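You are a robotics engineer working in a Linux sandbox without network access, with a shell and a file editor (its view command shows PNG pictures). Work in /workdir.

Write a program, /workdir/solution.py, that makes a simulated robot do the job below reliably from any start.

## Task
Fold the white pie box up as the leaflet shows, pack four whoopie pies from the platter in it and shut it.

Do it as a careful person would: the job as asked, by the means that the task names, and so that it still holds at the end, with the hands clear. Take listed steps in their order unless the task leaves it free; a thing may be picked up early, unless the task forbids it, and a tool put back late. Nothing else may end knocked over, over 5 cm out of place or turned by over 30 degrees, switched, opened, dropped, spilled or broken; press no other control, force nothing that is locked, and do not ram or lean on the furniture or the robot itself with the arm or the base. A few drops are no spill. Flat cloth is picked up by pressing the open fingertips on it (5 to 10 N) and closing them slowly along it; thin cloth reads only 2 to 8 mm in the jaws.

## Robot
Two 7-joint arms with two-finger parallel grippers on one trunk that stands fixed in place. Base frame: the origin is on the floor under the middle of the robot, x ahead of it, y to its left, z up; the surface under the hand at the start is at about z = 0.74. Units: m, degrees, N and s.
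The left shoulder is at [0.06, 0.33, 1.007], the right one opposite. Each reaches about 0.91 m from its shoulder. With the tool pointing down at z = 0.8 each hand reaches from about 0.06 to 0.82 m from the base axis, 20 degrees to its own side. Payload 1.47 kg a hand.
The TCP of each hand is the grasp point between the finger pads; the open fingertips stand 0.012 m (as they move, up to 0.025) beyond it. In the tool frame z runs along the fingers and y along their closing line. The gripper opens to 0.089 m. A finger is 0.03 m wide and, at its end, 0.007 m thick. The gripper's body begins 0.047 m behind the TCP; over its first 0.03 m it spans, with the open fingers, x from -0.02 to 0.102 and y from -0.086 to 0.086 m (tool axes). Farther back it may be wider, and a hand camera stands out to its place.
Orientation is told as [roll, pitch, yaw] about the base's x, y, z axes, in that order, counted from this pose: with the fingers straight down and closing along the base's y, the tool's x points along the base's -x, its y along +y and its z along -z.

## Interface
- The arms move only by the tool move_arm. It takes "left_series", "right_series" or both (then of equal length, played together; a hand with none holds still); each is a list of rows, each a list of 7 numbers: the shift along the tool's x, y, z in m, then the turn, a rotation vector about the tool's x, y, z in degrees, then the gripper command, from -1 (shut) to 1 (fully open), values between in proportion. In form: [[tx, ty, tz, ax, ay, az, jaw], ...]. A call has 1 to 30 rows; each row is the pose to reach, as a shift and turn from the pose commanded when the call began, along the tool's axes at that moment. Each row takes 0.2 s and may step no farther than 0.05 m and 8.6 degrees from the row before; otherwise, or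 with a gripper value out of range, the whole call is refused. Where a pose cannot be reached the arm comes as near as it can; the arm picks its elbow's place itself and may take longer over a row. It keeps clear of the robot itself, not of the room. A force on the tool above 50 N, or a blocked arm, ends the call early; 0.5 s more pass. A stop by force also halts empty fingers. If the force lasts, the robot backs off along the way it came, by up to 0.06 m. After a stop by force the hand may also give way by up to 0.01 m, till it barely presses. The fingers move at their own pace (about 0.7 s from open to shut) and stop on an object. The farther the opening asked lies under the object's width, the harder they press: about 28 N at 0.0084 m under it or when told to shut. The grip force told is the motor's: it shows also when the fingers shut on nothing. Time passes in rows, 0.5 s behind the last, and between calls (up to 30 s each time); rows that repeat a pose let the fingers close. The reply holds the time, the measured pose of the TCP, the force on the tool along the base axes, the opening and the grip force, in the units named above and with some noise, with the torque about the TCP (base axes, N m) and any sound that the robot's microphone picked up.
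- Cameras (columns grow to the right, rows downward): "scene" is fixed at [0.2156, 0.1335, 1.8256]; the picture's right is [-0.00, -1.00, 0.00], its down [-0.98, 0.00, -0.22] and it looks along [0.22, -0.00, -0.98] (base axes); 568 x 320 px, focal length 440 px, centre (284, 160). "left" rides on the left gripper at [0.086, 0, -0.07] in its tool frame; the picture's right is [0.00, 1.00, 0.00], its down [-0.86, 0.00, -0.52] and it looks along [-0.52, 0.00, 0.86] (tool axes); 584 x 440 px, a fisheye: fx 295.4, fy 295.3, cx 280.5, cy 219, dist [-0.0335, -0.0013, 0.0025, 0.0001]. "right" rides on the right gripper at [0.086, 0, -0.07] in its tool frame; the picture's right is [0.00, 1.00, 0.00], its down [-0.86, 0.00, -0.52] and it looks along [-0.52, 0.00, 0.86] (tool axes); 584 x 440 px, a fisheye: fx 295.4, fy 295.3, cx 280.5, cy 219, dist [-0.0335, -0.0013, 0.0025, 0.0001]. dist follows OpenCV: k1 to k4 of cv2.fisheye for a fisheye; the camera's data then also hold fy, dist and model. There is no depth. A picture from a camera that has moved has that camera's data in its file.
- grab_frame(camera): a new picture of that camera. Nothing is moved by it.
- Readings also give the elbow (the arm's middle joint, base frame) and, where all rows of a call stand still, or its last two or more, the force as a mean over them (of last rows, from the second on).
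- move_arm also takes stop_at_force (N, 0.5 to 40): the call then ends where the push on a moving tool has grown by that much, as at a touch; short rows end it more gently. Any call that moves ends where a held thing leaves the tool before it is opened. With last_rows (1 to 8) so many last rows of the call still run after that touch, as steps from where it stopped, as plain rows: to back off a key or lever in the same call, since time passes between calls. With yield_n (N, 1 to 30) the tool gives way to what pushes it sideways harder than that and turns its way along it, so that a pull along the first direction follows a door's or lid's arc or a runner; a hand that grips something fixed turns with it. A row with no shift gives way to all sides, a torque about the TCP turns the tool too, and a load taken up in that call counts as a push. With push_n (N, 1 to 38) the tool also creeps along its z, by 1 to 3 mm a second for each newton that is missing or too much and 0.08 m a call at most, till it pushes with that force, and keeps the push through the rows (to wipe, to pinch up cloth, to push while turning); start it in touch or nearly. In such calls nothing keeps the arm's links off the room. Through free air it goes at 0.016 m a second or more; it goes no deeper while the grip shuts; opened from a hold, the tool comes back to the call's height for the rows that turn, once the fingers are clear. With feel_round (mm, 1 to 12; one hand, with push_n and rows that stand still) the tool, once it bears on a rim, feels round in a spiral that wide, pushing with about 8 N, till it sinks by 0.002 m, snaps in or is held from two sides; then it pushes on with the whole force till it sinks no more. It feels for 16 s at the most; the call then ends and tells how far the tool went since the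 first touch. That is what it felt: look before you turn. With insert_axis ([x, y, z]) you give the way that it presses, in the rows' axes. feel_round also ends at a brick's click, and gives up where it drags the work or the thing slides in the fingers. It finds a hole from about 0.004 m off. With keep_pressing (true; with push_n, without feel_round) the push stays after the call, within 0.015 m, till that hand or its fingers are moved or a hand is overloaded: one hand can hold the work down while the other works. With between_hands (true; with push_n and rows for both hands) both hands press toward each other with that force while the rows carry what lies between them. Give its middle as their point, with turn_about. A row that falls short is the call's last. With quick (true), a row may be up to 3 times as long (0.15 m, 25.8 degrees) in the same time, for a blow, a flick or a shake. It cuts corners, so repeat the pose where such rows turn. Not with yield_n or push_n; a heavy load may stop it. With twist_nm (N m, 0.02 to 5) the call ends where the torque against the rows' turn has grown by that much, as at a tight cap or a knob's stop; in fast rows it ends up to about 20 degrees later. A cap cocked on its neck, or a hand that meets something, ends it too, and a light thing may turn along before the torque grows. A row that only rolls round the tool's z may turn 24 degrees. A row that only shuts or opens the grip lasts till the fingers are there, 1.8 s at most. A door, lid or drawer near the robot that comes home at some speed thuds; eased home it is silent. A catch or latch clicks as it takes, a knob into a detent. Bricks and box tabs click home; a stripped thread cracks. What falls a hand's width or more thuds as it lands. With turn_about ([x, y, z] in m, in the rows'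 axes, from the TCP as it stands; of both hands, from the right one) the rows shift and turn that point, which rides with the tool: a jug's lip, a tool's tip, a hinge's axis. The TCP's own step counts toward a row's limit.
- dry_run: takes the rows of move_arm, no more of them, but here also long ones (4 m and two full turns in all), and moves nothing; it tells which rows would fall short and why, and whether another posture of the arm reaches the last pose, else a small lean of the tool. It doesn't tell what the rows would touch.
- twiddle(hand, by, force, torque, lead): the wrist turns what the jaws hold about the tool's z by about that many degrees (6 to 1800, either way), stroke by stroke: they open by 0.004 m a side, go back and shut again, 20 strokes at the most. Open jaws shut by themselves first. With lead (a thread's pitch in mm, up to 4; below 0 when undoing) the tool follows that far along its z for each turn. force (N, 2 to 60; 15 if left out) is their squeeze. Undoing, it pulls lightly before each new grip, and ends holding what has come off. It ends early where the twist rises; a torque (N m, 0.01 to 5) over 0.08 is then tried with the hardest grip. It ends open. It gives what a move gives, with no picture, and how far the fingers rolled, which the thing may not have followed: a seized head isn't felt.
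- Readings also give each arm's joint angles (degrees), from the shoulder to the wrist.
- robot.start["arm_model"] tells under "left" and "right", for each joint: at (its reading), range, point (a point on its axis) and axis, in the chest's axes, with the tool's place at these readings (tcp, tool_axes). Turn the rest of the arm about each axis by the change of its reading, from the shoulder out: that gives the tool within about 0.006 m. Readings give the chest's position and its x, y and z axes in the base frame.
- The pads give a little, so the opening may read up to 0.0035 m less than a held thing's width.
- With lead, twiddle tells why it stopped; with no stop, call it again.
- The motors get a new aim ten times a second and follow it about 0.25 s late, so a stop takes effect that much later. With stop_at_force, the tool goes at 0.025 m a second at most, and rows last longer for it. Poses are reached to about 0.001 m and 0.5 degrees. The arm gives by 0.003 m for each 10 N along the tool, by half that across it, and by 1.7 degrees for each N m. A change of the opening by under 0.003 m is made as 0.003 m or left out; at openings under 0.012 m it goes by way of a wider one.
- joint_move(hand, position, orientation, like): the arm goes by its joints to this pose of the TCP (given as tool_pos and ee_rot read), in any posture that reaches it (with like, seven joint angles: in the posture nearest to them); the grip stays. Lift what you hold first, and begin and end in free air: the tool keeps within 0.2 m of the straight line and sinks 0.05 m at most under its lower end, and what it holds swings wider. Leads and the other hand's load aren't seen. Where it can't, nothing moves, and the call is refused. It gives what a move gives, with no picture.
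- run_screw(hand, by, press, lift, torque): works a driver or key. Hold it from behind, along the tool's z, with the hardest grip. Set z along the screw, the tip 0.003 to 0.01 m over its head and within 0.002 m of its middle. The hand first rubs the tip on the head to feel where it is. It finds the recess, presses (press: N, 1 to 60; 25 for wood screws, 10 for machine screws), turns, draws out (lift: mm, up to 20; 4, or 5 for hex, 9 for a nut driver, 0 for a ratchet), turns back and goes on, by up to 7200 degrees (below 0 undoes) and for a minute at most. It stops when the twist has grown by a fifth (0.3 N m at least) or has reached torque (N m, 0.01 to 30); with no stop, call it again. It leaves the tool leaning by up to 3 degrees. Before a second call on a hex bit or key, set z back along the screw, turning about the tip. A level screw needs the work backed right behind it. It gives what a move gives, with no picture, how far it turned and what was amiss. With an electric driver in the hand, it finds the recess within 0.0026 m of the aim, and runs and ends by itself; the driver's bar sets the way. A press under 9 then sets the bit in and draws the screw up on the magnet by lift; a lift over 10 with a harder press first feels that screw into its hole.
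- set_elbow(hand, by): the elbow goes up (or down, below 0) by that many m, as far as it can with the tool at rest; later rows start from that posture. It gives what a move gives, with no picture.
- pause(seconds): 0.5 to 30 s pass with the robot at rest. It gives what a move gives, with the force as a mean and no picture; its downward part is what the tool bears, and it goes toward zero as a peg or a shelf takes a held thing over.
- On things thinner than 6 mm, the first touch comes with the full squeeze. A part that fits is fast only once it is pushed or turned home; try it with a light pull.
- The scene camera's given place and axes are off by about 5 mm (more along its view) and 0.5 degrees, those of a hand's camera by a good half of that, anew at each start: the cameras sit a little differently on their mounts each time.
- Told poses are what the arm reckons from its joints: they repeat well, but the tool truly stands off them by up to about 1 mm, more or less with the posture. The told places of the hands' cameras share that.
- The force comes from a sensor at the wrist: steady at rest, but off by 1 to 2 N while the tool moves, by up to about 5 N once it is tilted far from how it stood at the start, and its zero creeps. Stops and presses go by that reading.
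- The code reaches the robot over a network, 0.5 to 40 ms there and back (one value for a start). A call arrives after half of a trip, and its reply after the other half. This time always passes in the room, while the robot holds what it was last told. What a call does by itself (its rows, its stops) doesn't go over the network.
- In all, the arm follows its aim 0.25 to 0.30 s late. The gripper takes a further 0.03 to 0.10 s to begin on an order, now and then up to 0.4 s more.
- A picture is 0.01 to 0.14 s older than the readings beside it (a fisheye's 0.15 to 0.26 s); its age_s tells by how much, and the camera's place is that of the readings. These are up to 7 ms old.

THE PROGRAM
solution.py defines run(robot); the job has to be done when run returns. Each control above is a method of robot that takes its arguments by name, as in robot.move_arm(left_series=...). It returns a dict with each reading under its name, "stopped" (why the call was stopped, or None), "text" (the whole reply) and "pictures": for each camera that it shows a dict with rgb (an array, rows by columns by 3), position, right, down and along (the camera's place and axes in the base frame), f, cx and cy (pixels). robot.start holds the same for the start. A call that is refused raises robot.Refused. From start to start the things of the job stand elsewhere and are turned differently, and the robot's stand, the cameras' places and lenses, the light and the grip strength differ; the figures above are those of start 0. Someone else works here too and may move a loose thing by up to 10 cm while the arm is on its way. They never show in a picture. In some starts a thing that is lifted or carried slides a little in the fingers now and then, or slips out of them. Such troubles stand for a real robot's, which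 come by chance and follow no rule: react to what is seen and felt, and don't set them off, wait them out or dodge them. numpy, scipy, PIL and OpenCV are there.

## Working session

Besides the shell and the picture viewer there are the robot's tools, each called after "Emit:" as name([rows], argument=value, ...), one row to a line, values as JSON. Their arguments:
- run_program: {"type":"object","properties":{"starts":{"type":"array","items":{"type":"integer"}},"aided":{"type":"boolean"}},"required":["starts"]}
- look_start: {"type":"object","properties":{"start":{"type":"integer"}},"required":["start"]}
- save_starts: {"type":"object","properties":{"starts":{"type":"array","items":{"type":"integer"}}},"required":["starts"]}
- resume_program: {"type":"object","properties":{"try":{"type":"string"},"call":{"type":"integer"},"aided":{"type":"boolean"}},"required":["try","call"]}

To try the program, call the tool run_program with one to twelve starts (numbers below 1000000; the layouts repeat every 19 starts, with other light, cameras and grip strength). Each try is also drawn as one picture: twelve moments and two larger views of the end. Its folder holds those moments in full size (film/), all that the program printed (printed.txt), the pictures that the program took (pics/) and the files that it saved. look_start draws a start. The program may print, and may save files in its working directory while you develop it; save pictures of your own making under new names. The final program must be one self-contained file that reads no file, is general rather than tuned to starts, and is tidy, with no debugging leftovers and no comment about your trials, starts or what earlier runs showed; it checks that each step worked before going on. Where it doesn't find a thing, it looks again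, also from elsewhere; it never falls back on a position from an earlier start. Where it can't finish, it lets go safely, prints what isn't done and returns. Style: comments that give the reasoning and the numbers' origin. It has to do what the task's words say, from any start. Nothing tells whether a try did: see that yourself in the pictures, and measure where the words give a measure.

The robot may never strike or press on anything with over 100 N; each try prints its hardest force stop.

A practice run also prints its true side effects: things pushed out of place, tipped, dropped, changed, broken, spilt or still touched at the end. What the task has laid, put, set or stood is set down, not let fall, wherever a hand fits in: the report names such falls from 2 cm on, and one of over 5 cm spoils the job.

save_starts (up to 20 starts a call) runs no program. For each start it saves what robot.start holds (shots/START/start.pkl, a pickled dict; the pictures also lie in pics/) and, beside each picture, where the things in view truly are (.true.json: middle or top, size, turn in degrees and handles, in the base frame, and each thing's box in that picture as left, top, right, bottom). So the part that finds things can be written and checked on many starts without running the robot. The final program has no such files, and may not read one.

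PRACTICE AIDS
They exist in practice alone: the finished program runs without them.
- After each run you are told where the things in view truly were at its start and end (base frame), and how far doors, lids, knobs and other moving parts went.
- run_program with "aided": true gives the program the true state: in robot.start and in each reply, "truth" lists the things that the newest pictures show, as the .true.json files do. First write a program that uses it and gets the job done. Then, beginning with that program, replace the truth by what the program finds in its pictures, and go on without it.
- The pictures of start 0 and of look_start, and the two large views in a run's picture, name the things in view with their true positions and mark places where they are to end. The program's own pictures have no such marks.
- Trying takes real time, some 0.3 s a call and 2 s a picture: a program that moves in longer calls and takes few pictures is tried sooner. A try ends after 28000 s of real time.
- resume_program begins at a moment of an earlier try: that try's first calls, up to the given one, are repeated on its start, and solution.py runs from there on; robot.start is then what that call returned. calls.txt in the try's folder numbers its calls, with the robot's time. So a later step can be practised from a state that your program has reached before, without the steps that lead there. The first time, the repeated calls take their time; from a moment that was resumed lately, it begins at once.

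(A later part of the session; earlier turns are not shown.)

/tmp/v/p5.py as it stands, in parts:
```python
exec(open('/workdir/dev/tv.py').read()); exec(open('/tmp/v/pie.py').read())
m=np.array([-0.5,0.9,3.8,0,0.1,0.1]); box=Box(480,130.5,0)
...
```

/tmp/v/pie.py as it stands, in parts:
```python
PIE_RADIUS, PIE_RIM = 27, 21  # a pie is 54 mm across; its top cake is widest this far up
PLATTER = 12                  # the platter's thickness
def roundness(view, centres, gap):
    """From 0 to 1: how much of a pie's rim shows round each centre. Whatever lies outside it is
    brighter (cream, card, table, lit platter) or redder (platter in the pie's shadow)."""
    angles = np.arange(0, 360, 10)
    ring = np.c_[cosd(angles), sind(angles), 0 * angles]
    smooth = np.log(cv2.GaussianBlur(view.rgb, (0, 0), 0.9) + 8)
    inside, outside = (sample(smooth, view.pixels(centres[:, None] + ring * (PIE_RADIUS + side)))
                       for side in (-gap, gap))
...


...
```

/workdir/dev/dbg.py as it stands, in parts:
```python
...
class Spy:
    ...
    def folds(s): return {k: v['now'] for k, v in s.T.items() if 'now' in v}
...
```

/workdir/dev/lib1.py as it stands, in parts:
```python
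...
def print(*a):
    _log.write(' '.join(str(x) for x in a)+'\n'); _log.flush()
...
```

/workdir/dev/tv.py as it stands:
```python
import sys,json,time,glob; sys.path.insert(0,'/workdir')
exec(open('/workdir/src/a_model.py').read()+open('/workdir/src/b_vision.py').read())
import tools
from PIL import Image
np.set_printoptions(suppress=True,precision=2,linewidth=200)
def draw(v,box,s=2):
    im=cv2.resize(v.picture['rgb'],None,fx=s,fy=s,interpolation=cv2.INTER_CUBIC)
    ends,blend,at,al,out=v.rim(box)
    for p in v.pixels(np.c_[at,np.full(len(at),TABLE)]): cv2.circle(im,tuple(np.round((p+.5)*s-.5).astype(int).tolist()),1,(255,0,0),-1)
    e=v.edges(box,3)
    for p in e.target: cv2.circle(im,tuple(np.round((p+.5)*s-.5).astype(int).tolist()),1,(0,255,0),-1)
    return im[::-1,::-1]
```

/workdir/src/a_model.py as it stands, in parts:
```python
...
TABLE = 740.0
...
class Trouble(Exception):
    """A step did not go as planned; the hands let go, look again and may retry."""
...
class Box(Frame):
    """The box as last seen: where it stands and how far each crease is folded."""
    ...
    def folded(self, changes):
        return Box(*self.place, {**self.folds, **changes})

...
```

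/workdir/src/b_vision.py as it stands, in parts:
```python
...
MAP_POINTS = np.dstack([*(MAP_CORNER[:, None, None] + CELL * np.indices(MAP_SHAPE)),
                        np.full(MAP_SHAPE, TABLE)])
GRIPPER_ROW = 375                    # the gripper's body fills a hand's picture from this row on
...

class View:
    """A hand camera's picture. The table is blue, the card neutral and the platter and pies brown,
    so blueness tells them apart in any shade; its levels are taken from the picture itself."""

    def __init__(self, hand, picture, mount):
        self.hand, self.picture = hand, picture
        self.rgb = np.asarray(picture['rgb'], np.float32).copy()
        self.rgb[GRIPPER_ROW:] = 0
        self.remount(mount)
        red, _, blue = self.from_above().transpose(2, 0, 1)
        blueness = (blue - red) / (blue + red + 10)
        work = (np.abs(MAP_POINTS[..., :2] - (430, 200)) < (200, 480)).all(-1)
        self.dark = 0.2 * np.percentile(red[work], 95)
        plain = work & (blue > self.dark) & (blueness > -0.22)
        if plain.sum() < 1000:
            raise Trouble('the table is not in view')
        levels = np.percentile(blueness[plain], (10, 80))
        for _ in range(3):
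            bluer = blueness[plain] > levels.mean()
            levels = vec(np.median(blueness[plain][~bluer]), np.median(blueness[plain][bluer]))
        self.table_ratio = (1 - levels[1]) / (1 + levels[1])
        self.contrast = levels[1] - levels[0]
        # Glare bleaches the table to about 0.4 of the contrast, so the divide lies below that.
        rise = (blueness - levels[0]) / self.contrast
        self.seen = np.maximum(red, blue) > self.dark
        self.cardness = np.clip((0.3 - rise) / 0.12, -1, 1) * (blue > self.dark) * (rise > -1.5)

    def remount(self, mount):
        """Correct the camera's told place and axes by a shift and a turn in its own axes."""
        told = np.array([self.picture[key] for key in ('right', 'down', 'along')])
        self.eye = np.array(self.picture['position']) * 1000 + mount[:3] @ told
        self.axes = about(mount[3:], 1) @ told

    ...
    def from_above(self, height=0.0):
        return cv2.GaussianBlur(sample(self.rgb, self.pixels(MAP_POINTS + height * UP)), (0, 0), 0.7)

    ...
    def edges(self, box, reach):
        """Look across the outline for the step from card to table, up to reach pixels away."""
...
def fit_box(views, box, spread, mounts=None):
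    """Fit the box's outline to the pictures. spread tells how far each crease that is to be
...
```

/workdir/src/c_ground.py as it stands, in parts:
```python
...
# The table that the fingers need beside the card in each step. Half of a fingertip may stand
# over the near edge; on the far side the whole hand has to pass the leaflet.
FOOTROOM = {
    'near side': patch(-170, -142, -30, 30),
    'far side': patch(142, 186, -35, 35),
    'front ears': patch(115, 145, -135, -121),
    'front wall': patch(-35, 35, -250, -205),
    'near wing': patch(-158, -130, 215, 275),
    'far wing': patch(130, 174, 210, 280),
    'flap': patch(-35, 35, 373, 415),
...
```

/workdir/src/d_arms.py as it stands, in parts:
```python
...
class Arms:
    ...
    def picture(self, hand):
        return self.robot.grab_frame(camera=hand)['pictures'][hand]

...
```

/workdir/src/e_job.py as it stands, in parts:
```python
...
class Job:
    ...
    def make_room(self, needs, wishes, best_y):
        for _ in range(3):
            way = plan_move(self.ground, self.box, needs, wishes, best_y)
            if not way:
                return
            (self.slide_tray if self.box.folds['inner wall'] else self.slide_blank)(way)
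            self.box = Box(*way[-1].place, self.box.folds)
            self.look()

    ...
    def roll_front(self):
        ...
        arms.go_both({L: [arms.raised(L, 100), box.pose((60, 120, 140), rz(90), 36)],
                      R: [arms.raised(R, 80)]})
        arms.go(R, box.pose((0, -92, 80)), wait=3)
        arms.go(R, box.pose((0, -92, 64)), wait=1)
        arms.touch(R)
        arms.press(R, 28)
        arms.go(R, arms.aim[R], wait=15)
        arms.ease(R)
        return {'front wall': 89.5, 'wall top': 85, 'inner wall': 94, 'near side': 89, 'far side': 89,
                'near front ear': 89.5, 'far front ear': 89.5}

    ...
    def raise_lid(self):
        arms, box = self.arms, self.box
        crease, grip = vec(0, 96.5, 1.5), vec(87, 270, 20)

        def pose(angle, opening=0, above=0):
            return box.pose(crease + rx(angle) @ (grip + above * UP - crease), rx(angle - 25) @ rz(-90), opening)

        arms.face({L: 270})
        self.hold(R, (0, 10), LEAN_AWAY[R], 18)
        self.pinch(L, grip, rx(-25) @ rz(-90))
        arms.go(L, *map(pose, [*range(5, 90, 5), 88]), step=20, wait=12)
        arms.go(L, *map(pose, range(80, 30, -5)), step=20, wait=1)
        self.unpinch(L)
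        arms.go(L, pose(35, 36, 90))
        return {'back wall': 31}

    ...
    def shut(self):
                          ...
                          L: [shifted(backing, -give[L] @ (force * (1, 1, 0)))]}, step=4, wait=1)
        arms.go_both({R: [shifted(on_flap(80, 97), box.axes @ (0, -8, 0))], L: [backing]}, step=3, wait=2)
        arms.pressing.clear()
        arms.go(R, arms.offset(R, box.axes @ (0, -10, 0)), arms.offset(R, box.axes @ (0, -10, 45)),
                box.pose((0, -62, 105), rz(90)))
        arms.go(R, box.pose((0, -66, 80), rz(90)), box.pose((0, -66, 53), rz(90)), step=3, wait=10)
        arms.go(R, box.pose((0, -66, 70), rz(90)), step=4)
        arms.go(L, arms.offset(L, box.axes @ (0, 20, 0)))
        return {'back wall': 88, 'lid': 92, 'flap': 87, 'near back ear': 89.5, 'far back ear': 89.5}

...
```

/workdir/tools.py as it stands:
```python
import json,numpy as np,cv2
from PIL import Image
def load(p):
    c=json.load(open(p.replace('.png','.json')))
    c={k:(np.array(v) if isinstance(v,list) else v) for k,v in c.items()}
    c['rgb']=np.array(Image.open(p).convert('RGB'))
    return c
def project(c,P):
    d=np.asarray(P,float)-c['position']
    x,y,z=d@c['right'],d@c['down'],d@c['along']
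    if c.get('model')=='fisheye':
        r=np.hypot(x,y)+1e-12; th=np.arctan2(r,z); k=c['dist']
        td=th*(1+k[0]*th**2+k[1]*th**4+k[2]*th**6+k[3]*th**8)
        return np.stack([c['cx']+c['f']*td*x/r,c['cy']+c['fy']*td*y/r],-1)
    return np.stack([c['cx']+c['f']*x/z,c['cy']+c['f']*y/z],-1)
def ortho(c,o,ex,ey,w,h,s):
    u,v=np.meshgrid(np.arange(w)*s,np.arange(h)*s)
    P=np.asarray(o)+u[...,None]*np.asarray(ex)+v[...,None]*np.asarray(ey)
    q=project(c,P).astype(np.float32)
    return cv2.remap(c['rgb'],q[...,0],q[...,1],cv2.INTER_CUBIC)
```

```bash
cd /workdir && sed -i 's/^PIE_RADIUS, PIE_RIM = 27, 19/PIE_RADIUS, PIE_RIM = 27, 21/' /tmp/v/pie.py && python3 - <<'E'
s=open('/tmp/v/pie.py').read()
s=s.replace("""    red, _, blue = np.moveaxis(outside - inside, -1, 0)
    return np.tanh(np.maximum(red, red - blue) / 0.25).mean(1)""","""    red, green, blue = np.moveaxis(outside - inside, -1, 0)
    on_platter = centres[0, 2] > TABLE + PIE_RIM + PLATTER - 2
    return np.tanh((np.maximum(red, red - blue) if on_platter else 2.5 * (green - red)) / 0.25).mean(1)""")
open('/tmp/v/pie.py','w').write(s)
E
sed -i 's/round(a,2),round(b,2)/"%.2f %.2f"%(a,b)/g; s/round(s,2)/"%.2f"%s/g' /tmp/v/p5.py; python3 /tmp/v/p5.py | grep -v 'hover .\(0\|6\|24\)'
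```

```text
303 [('0.99 0.97', array([569.4, -78.8, 752. ])), ('0.97 0.93', array([ 567.5, -163.4,  752. ])), ('0.92 0.89', array([ 662.7, -166.4,  752. ])), ('0.87 0.82', array([658.6, -81. , 752. ]))]
    hover [12] 0.93 [-0.37  0.6 ]
    hover [18] 0.87 [-4.98  2.8 ]
325 [('0.97 0.92', array([ 567.3, -163.2,  752. ])), ('0.92 0.88', array([ 662.4, -165.4,  752. ])), ('0.87 0.82', array([658.6, -80.9, 752. ]))]
    hover [12] 0.90 [ 0.14 -1.01]
    hover [18] 0.90 [-4.51  1.9 ]
347 [('0.97 0.93', array([ 567.7, -164.2,  752. ])), ('0.92 0.90', array([ 663.1, -166.6,  752. ]))]
    hover [12] 0.92 [-1.47  0.57]
    hover [18] 0.83 [-5.37  4.13]
369 [('0.93 0.88', array([ 659.7, -166. ,  752. ]))]
    hover [12] 0.88 [-3.15  1.14]
    hover [18] 0.81 [-6.92  3.13]
322 [('0.97 0.84', array([37.7, 35.5,  3. ])), ('0.53 0.45', array([ 89.2, -75.7,   3. ]))]
344 [('0.97 0.84', array([37.6, 35.9,  3. ])), ('0.97 0.79', array([-35.5,  34.7,   3. ])), ('0.58 0.45', array([ 88.9, -75.9,   3. ]))]
365 [('0.97 0.75', array([-35.8,  34.5,   3. ])), ('0.96 0.84', array([37.6, 35.2,  3. ])), ('0.96 0.75', array([ 36. , -37.2,   3. ])), ('0.52 0.43', array([ 89. , -76.8,   3. ]))]
387 [('0.96 0.76', array([-35. ,  35.5,   3. ])), ('0.96 0.67', array([-34.8, -36.6,   3. ])), ('0.95 0.72', array([ 37.1, -36.7,   3. ])), ('0.95 0.84', array([38.1, 35.8,  3. ])), ('0.61 0.46', array([ 89.8, -76.2,   3. ]))]
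310 [('0.57', array([  5.6,  -4.3, -11. ])), ('0.59', array([ 3. , -1.8, -8. ])), ('0.66', array([ 0.2,  0.5, -5. ])), ('0.67', array([-3.8,  4.5, -2. ])), ('0.69', array([-5.6,  6.2,  1. ]))]
312 [('0.65', array([  5.1,  -4.9, -11. ])), ('0.69', array([ 3.4, -3.4, -8. ])), ('0.72', array([ 2.1, -0.9, -5. ])), ('0.72', array([-3.5,  5.7, -2. ])), ('0.72', array([-5.9,  7.8,  1. ]))]
332 [('0.59', array([  4.3,  -6.3, -11. ])), ('0.66', array([ 2.5, -3.6, -8. ])), ('0.75', array([ 1.4,  0.9, -5. ])), ('0.78', array([-2.8,  3.1, -2. ])), ('0.77', array([-5.6,  6. ,  1. ]))]
334 [('0.69', array([  5.5,  -3. , -11. ])), ('0.72', array([ 4. , -1.1, -8. ])), ('0.76', array([ 2.8,  1.7, -5. ])), ('0.70', array([-3.5,  5.4, -2. ])), ('0.74', array([-6.2,  8. ,  1. ]))]
354 [('0.60', array([  7. ,  -4.2, -11. ])), ('0.69', array([ 6. , -1.9, -8. ])), ('0.76', array([ 3.9, -0.1, -5. ])), ('0.74', array([ 1.9,  2. , -2. ])), ('0.74', array([-3.3,  5.4,  1. ]))]
356 [('0.61', array([  6.1,  -5.9, -11. ])), ('0.70', array([ 4.4, -3.6, -8. ])), ('0.75', array([ 2.5, -1.8, -5. ])), ('0.76', array([-0.5,  0.3, -2. ])), ('0.70', array([-4.6,  4.5,  1. ]))]
376 [('0.59', array([  5.7,  -5.5, -11. ])), ('0.67', array([ 3.6, -2.6, -8. ])), ('0.73', array([ 2. ,  0.9, -5. ])), ('0.74', array([-2. ,  3.3, -2. ])), ('0.78', array([-4.7,  5.1,  1. ]))]
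378 [('0.62', array([  5.3,  -5.7, -11. ])), ('0.64', array([ 3.8, -2.6, -8. ])), ('0.70', array([ 0.9,  2.3, -5. ])), ('0.71', array([-4.1,  6.2, -2. ])), ('0.69', array([-5.4,  8. ,  1. ]))]
```

```bash
cd /workdir && python3 - <<'E'
import pickle,numpy as np
np.set_printoptions(suppress=True,precision=0,linewidth=220)
for i in range(19):
    s=pickle.load(open(f'shots/{i}/start.pkl','rb'))
    print(i,*[(np.array(s[h+'_tool_pos'])*1000).round() for h in('left','right')],np.array(s['left_joint angles']),np.array(s['right_joint angles']),np.array(s['left_ee_rot']),np.array(s['chest position'])*1000)
for h in ('left','right'): print(s['arm_model'][h]['range'])
E
grep -h "out of reach" runs/035_start2/log.txt | head -3 | cut -c1-600; grep -h ">>" runs/0[23]*/log.txt | sed 's/^ *>> [0-9]* //; s/[0-9.]\+/N/g' | sort | uniq -c | sort -rn | head -30 | cut -c1-330
```

```text
0 [ 442.  137. 1036.] [ 413. -208. 1019.] [  44.  -10.  -16.  116.   -3.   74. -151.] [  79.  -33.  -48.  127.  -25.   78. -138.] [0. 0. 0.] [   0.   -0. 1007.]
1 [ 441.  141. 1027.] [ 436. -156. 1054.] [  40.  -11.  -13.  118.   -2.   72. -152.] [  86.  -22.  -51.  115.  -18.   79. -140.] [0. 0. 0.] [   0.   -0. 1007.]
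2 [ 437.  259. 1049.] [ 550. -330.  966.] [  85.  -40.  -54.  120.  -32.   87. -140.] [ 104.  -32.  -91.  111.  -33.   72. -156.] [ 0. -0.  0.] [  -0.    0. 1007.]
3 [ 528.   83. 1030.] [ 401. -364. 1065.] [   5.   11.   25.   95.   -4.   76. -149.] [-57. -36.  38. 125.  21.  85. 153.] [-0.  0.  0.] [   0.    0. 1007.]
4 [482. 227. 975.] [ 568. -287. 1000.] [  94.  -25.  -71.  122.  -26.   69. -146.] [ 115.  -38.  -89.  101.  -39.   82. -148.] [0. 0. 0.] [   0.    0. 1007.]
5 [436. 153. 992.] [ 429. -174. 1029.] [  39.  -11.  -13.  125.   -3.   66. -152.] [  82.  -25.  -50.  122.  -20.   76. -140.] [-0.  0.  0.] [   0.   -0. 1007.]
6 [ 371.  124. 1079.] [ 419. -197. 1076.] [  61.  -22.  -22.  119.   -8.   82. -138.] [  81.  -30.  -46.  117.  -22.   85. -139.] [0. 0. 0.] [  -0.    0. 1007.]
7 [ 462.   32. 1001.] [ 384. -328. 1064.] [  24.    5.   14.  106.   -1.   70. -142.] [  59.  -44.  -40.  128.  -27.   89. -152.] [0. 0. 0.] [  -0.   -0. 1007.]
8 [578. 220. 980.] [ 445. -231. 1009.] [ -22.   14.   38.  101.   -9.   68. -162.] [  93.  -41.  -61.  123.  -36.   82. -135.] [0. 0. 0.] [   0.   -0. 1007.]
9 [ 412.  211. 1034.] [ 415. -205. 1029.] [  38.  -22.  -16.  126.   -6.   74. -156.] [  80.  -33.  -48.  125.  -24.   79. -138.] [0. 0. 0.] [   0.    0. 1007.]
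10 [ 462.   25. 1049.] [ 416. -393. 1063.] [  25.    5.   13.   98.   -1.   78. -142.] [-60. -32.  38. 123.  19.  83. 151.] [ 0.  0. -0.] [   0.   -0. 1007.]
11 [ 439.  147. 1027.] [ 582. -228.  981.] [  40.  -11.  -13.  119.   -3.   72. -152.] [ -53.   41.   85.   98.  -42.   81. -141.] [0. 0. 0.] [  -0.    0. 1007.]
12 [ 387.   60. 1077.] [ 452. -454. 1026.] [  37.  -11.    2.  110.    0.   80. -141.] [-78. -23.  52. 120.  18.  75. 147.] [-0. -0.  0.] [   0.   -0. 1007.]
13 [ 430.  170. 1048.] [ 410. -215. 1081.] [  40.  -15.  -14.  119.   -4.   76. -153.] [  80.  -34.  -45.  118.  -24.   88. -139.] [0. 0. 0.] [  -0.    0. 1007.]
14 [ 433.  162. 1042.] [ 416. -202. 1056.] [  40.  -14.  -14.  119.   -3.   75. -153.] [  80.  -32.  -47.  121.  -23.   83. -139.] [0. 0. 0.] [  -0.    0. 1007.]
15 [493. 187. 972.] [ 421. -189. 1046.] [  16.   -3.    2.  119.    0.   64. -162.] [  82.  -30.  -49.  121.  -22.   81. -139.] [ 0. -0.  0.] [   0.    0. 1007.]
16 [ 432.  166. 1047.] [ 430. -172. 1075.] [  40.  -14.  -14.  118.   -4.   76. -153.] [  84.  -25.  -49.  114.  -19.   84. -140.] [0. 0. 0.] [  -0.    0. 1007.]
17 [ 415.  205. 1082.] [ 446. -124. 1004.] [  54.  -23.  -28.  118.  -10.   83. -151.] [  42.   -8.  -13.  119.   -2.   68. -150.] [-0.  0.  0.] [  -0.    0. 1007.]
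18 [ 430.  172. 1015.] [ 436. -157. 1022.] [  39.  -15.  -14.  124.   -4.   71. -153.] [  83.  -21.  -51.  120.  -17.   74. -141.] [0. 0. 0.] [   0.   -0. 1007.]
[[-175.0, 175.0], [-116.0, 118.0], [-175.0, 175.0], [-3.0, 181.0], [-175.0, 175.0], [-95.0, 178.0], [-175.0, 175.0]]
[[-175.0, 175.0], [-116.0, 118.0], [-175.0, 175.0], [-3.0, 181.0], [-175.0, 175.0], [-95.0, 178.0], [-175.0, 175.0]]
   >> 8 ['right hand out of reach, approached as far as the arm can: row 2 (row 2: joint 1 at its end (1 is at the shoulder); short by 0.018 m and 0.0 degrees)']
   >> 16 ['right hand out of reach, approached as far as the arm can: row 9 (row 9: joint 1 at its end (1 is at the shoulder); short by 0.007 m and 2.0 degrees)']
   >> 17 ['right hand out of reach, approached as far as the arm can: row 4 (row 4: joint 1 at its end (1 is at the shoulder); short by 0.035 m and 0.0 degrees)']
      8 ['stops so far: N, the hardest at N N']
      7 ['stopped in row N (right hand): the held thing left the tool; the commanded pose is now the measured one']
      4 ['stopped in row N (right hand): the held thing left the tool']
      3 ['right hand out of reach, approached as far as the arm can: row N (row N: joint N at its end (N is at the shoulder); short by N m and N degrees)']
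      2 ['heard: click, click']
      1 ['the left wrist leant on something, up to N N']
      1 ['stops so far: N, the hardest at N N', 'stopped in row N (right hand): the force on the tool passed its limit at N N (the readings are from after the stop) (hand on the other arm); the commanded pose is now the measured one']
      1 ['stops so far: N, the hardest at N N', 'stopped in row N (left hand): the force on the tool passed its limit at N N (the readings are from after the stop) (hand on the other arm); the commanded pose is now the measured one']
      1 ['stopped in row N (right hand): the force on the tool passed its limit at N N (the readings are from after the stop); the commanded pose is now the measured one']
      1 ['stopped in row N (left hand): the held thing left the tool']
```

```bash
cd /workdir && python3 - <<'E'
s=open('src/b_vision.py').read()
old=s[s.index("class View:"):s.index("    def remount(self, mount):")]
new='''class View:
    """A hand camera's picture. The table is blue, the card neutral and the platter and pies brown,
    so blueness tells them apart in any shade. Its levels are taken from the picture itself, or for
    a close picture from an earlier, wider view of the same camera."""

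    def __init__(self, hand, picture, mount, wider=None):
        self.hand, self.picture = hand, picture
        self.rgb = np.asarray(picture['rgb'], np.float32).copy()
        self.rgb[GRIPPER_ROW:] = 0
        self.remount(mount)
        above = self.from_above()
        self.levels = wider.levels if wider else colour_levels(above)
        self.dark, card, table = self.levels
        self.table_ratio = (1 - table) / (1 + table)
        self.contrast = table - card
        # Glare bleaches the table to about 0.4 of the contrast, so the divide lies below that.
        rise = (blueness(above) - card) / self.contrast
        self.seen = above.max(-1) > self.dark
        self.cardness = np.clip((0.3 - rise) / 0.12, -1, 1) * (above[..., 2] > self.dark) * (rise > -1.5)

'''
s=s.replace(old,'''def blueness(rgb):
    return (rgb[..., 2] - rgb[..., 0]) / (rgb[..., 2] + rgb[..., 0] + 10)


def colour_levels(above):
    """The brightness under which colour is mere noise (the black fingers, deep shade), and the
    blueness of card and of table: the two clusters that are left when brown things are left out."""
    work = (np.abs(MAP_POINTS[..., :2] - (430, 200)) < (200, 480)).all(-1)
    dark = 0.2 * np.percentile(above[work, 0], 95)
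    plain = blueness(above[work & (above[..., 2] > dark) & (blueness(above) > -0.22)])
    if len(plain) < 1000:
        raise Trouble('the table is not in view')
    levels = np.percentile(plain, (10, 80))
    for _ in range(3):
        bluer = plain > np.mean(levels)
        levels = np.median(plain[~bluer]), np.median(plain[bluer])
    return dark, *levels


'''+new)
open('src/b_vision.py','w').write(s)
E
cat > /tmp/v/c1.py <<'E'
exec(open('/workdir/dev/tv.py').read())
import pickle
M={'left':np.array([-0.9,0.6,-4.,0.,-0.2,0.1]),'right':np.array([-0.5,0.9,3.8,0,0.1,0.1])}
def V(n,wider=None):
    f=glob.glob(f'/workdir/runs/035_start17/pics/{n:03d}_*.png')[0]; h=f.split('_')[-1][:-4]
    return View(h,tools.load(f),M[h],wider and wider[h])
seq=[(4,(503.6,290.1,-2.2),{},[14]),(23,(488.8,247.3,-3.6),{},[27]),(48,(489.8,248.5,-3.7),{'near side':80},[52]),(74,None,{'far side':80},[81,87]),
(98,None,{'near front ear':82,'far front ear':81},[102]),(119,None,{'front wall':40},[123]),
(171,None,{'front wall':89.5,'wall top':85,'inner wall':94,'near side':89,'far side':89,'near front ear':89.5,'far front ear':89.5},[174]),
(183,(478.9,131.3,0),{},[189,195]),(205,None,{'near back ear':85,'far back ear':84},[210]),(231,None,{'near wing':92},[234]),(255,None,{'far wing':92},[260]),(276,None,{'flap':45},[285]),(390,None,{'back wall':33},[396])]
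box=Box(0,0,0); out=[]; ims=[]
for n,place,ch,hov in seq:
    box=Box(*(place or box.place),{**box.folds,**ch}); W={v.hand:v for v in (V(n),V(n+1))}
    box,q=fit_box(list(W.values()),box,{k:5 for k,a in box.folds.items() if a})
    for h in hov:
        v=V(h,W); b=box
        if h==87: b=box.folded({'near front ear':82})
        if h==195: b=box.folded({'near back ear':85})
        out.append((h,v,b)); ims.append(cv2.resize(draw(v,b,1),None,fx=1,fy=1))
        t=time.time(); f,qq=fit_box([v],b,{k:5 for k,a in b.folds.items() if a}); t=time.time()-t
        s=''
        for d in ((8,0,0),(0,8,0),(-15,0,0),(0,-15,0),(30,0,0),(0,30,0),(-30,-30,0),(0,-70,0),(60,0,0),(0,0,8)):
            g=Box(*(b.place+d),b.folds); f2,q2=fit_box([v],g,{k:5 for k,a in b.folds.items() if a}); s+=' %.2f/%.0f'%(q2,np.linalg.norm((f2.place-g.place)*(1,1,3)))
        print(h,v.hand,'%.2f'%q,'| %.2f'%qq,(f.place-b.place).round(1),v.edges(b,3).sought,'%.2fs'%t,'|',s)
ims+= [ims[0]*0]*(16-len(ims))
Image.fromarray(np.vstack([np.hstack(ims[k:k+4]) for k in (0,4,8,12)])).save('/tmp/v/a.png')
E
python3 /tmp/v/c1.py
```

```text
14 left 0.99 | 1.00 [1.1 1.1 0.3] 112 0.04s |  1.00/7 1.00/7 1.00/16 1.00/16 1.00/29 1.00/29 1.00/44 0.36/32 0.12/1 0.82/23
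27 right 0.99 | 0.66 [-0.5 -0.8  0.3] 145 0.04s |  0.66/9 0.65/9 0.66/15 0.65/14 0.65/31 0.66/31 0.65/42 0.32/52 0.22/121 0.65/23
52 left 0.99 | 1.00 [ 0.6  2.2 -0.1] 87 0.04s |  1.00/8 1.00/6 1.00/16 1.00/17 0.06/6 1.00/28 0.04/37 0.24/4 0.06/15 1.00/24
81 right 0.99 | 0.60 [ 2.  -0.7  0.1] 77 0.04s |  0.60/6 0.60/9 0.60/17 0.60/14 0.60/28 0.60/31 0.19/39 0.05/50 0.09/8 0.60/24
87 right 0.99 | 0.70 [ 2.2 -1.5 -0. ] 50 0.05s |  0.70/6 0.70/10 0.13/20 0.43/9 0.09/3 0.52/25 0.15/16 0.31/6 0.08/18 0.70/24
102 right 0.99 | 0.96 [-0.4 -0.1  0.1] 72 0.05s |  0.96/8 0.96/8 0.25/1 0.96/15 0.12/9 0.93/30 0.01/2 0.06/21 0.12/4 0.96/24
123 left 0.98 | 0.78 [ 0.2  0.4 -0.3] 49 0.04s |  0.78/8 0.78/8 0.80/15 0.80/16 0.01/6 0.85/30 0.11/80 0.12/17 0.00/0 0.09/23
174 right 0.97 | 1.00 [3.4 1.2 0. ] 63 0.05s |  1.00/5 1.00/8 1.00/18 1.00/17 0.50/26 0.55/28 0.55/47 0.37/37 0.09/30 0.61/24
189 left 0.96 | 0.72 [1.3 1.1 0.1] 105 0.05s |  0.73/7 0.72/7 0.72/16 0.73/16 0.72/29 0.73/29 0.20/97 0.10/38 0.02/44 0.73/24
195 left 0.96 | 0.90 [-0.3  1.3 -0.2] 55 0.05s |  0.90/8 0.90/7 0.90/15 0.90/16 0.33/39 0.90/29 0.14/155 0.13/2 0.11/1 0.08/14
210 left 0.96 | 0.70 [ 0.8  0.2 -0.2] 47 0.06s |  0.70/7 0.70/8 0.70/16 0.70/15 0.07/6 0.70/30 0.08/50 0.08/76 0.38/2 0.72/25
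234 left 0.94 | 0.80 [-1.2  0.7 -0.4] 48 0.06s |  0.80/9 0.80/7 0.80/14 0.80/16 0.10/1 0.80/29 0.00/0 0.17/12 0.09/1 0.00/0
260 left 0.94 | 0.28 [-0.4  3.8 -0.2] 20 0.06s |  0.27/16 0.27/8 0.03/2 0.25/20 0.03/2 0.27/27 0.00/0 0.00/0 0.03/4 0.00/0
285 left 0.93 | 0.84 [1.3 1.3 0.2] 82 0.06s |  0.84/7 0.84/7 0.84/16 0.84/16 0.06/9 0.84/29 0.58/44 0.21/99 0.10/19 0.84/23
396 right 0.91 | 0.79 [-0.4 -1.8 -0. ] 95 0.07s |  0.79/9 0.79/10 0.79/15 0.79/13 0.79/30 0.71/31 0.02/22 0.26/12 0.01/0 0.79/24
```

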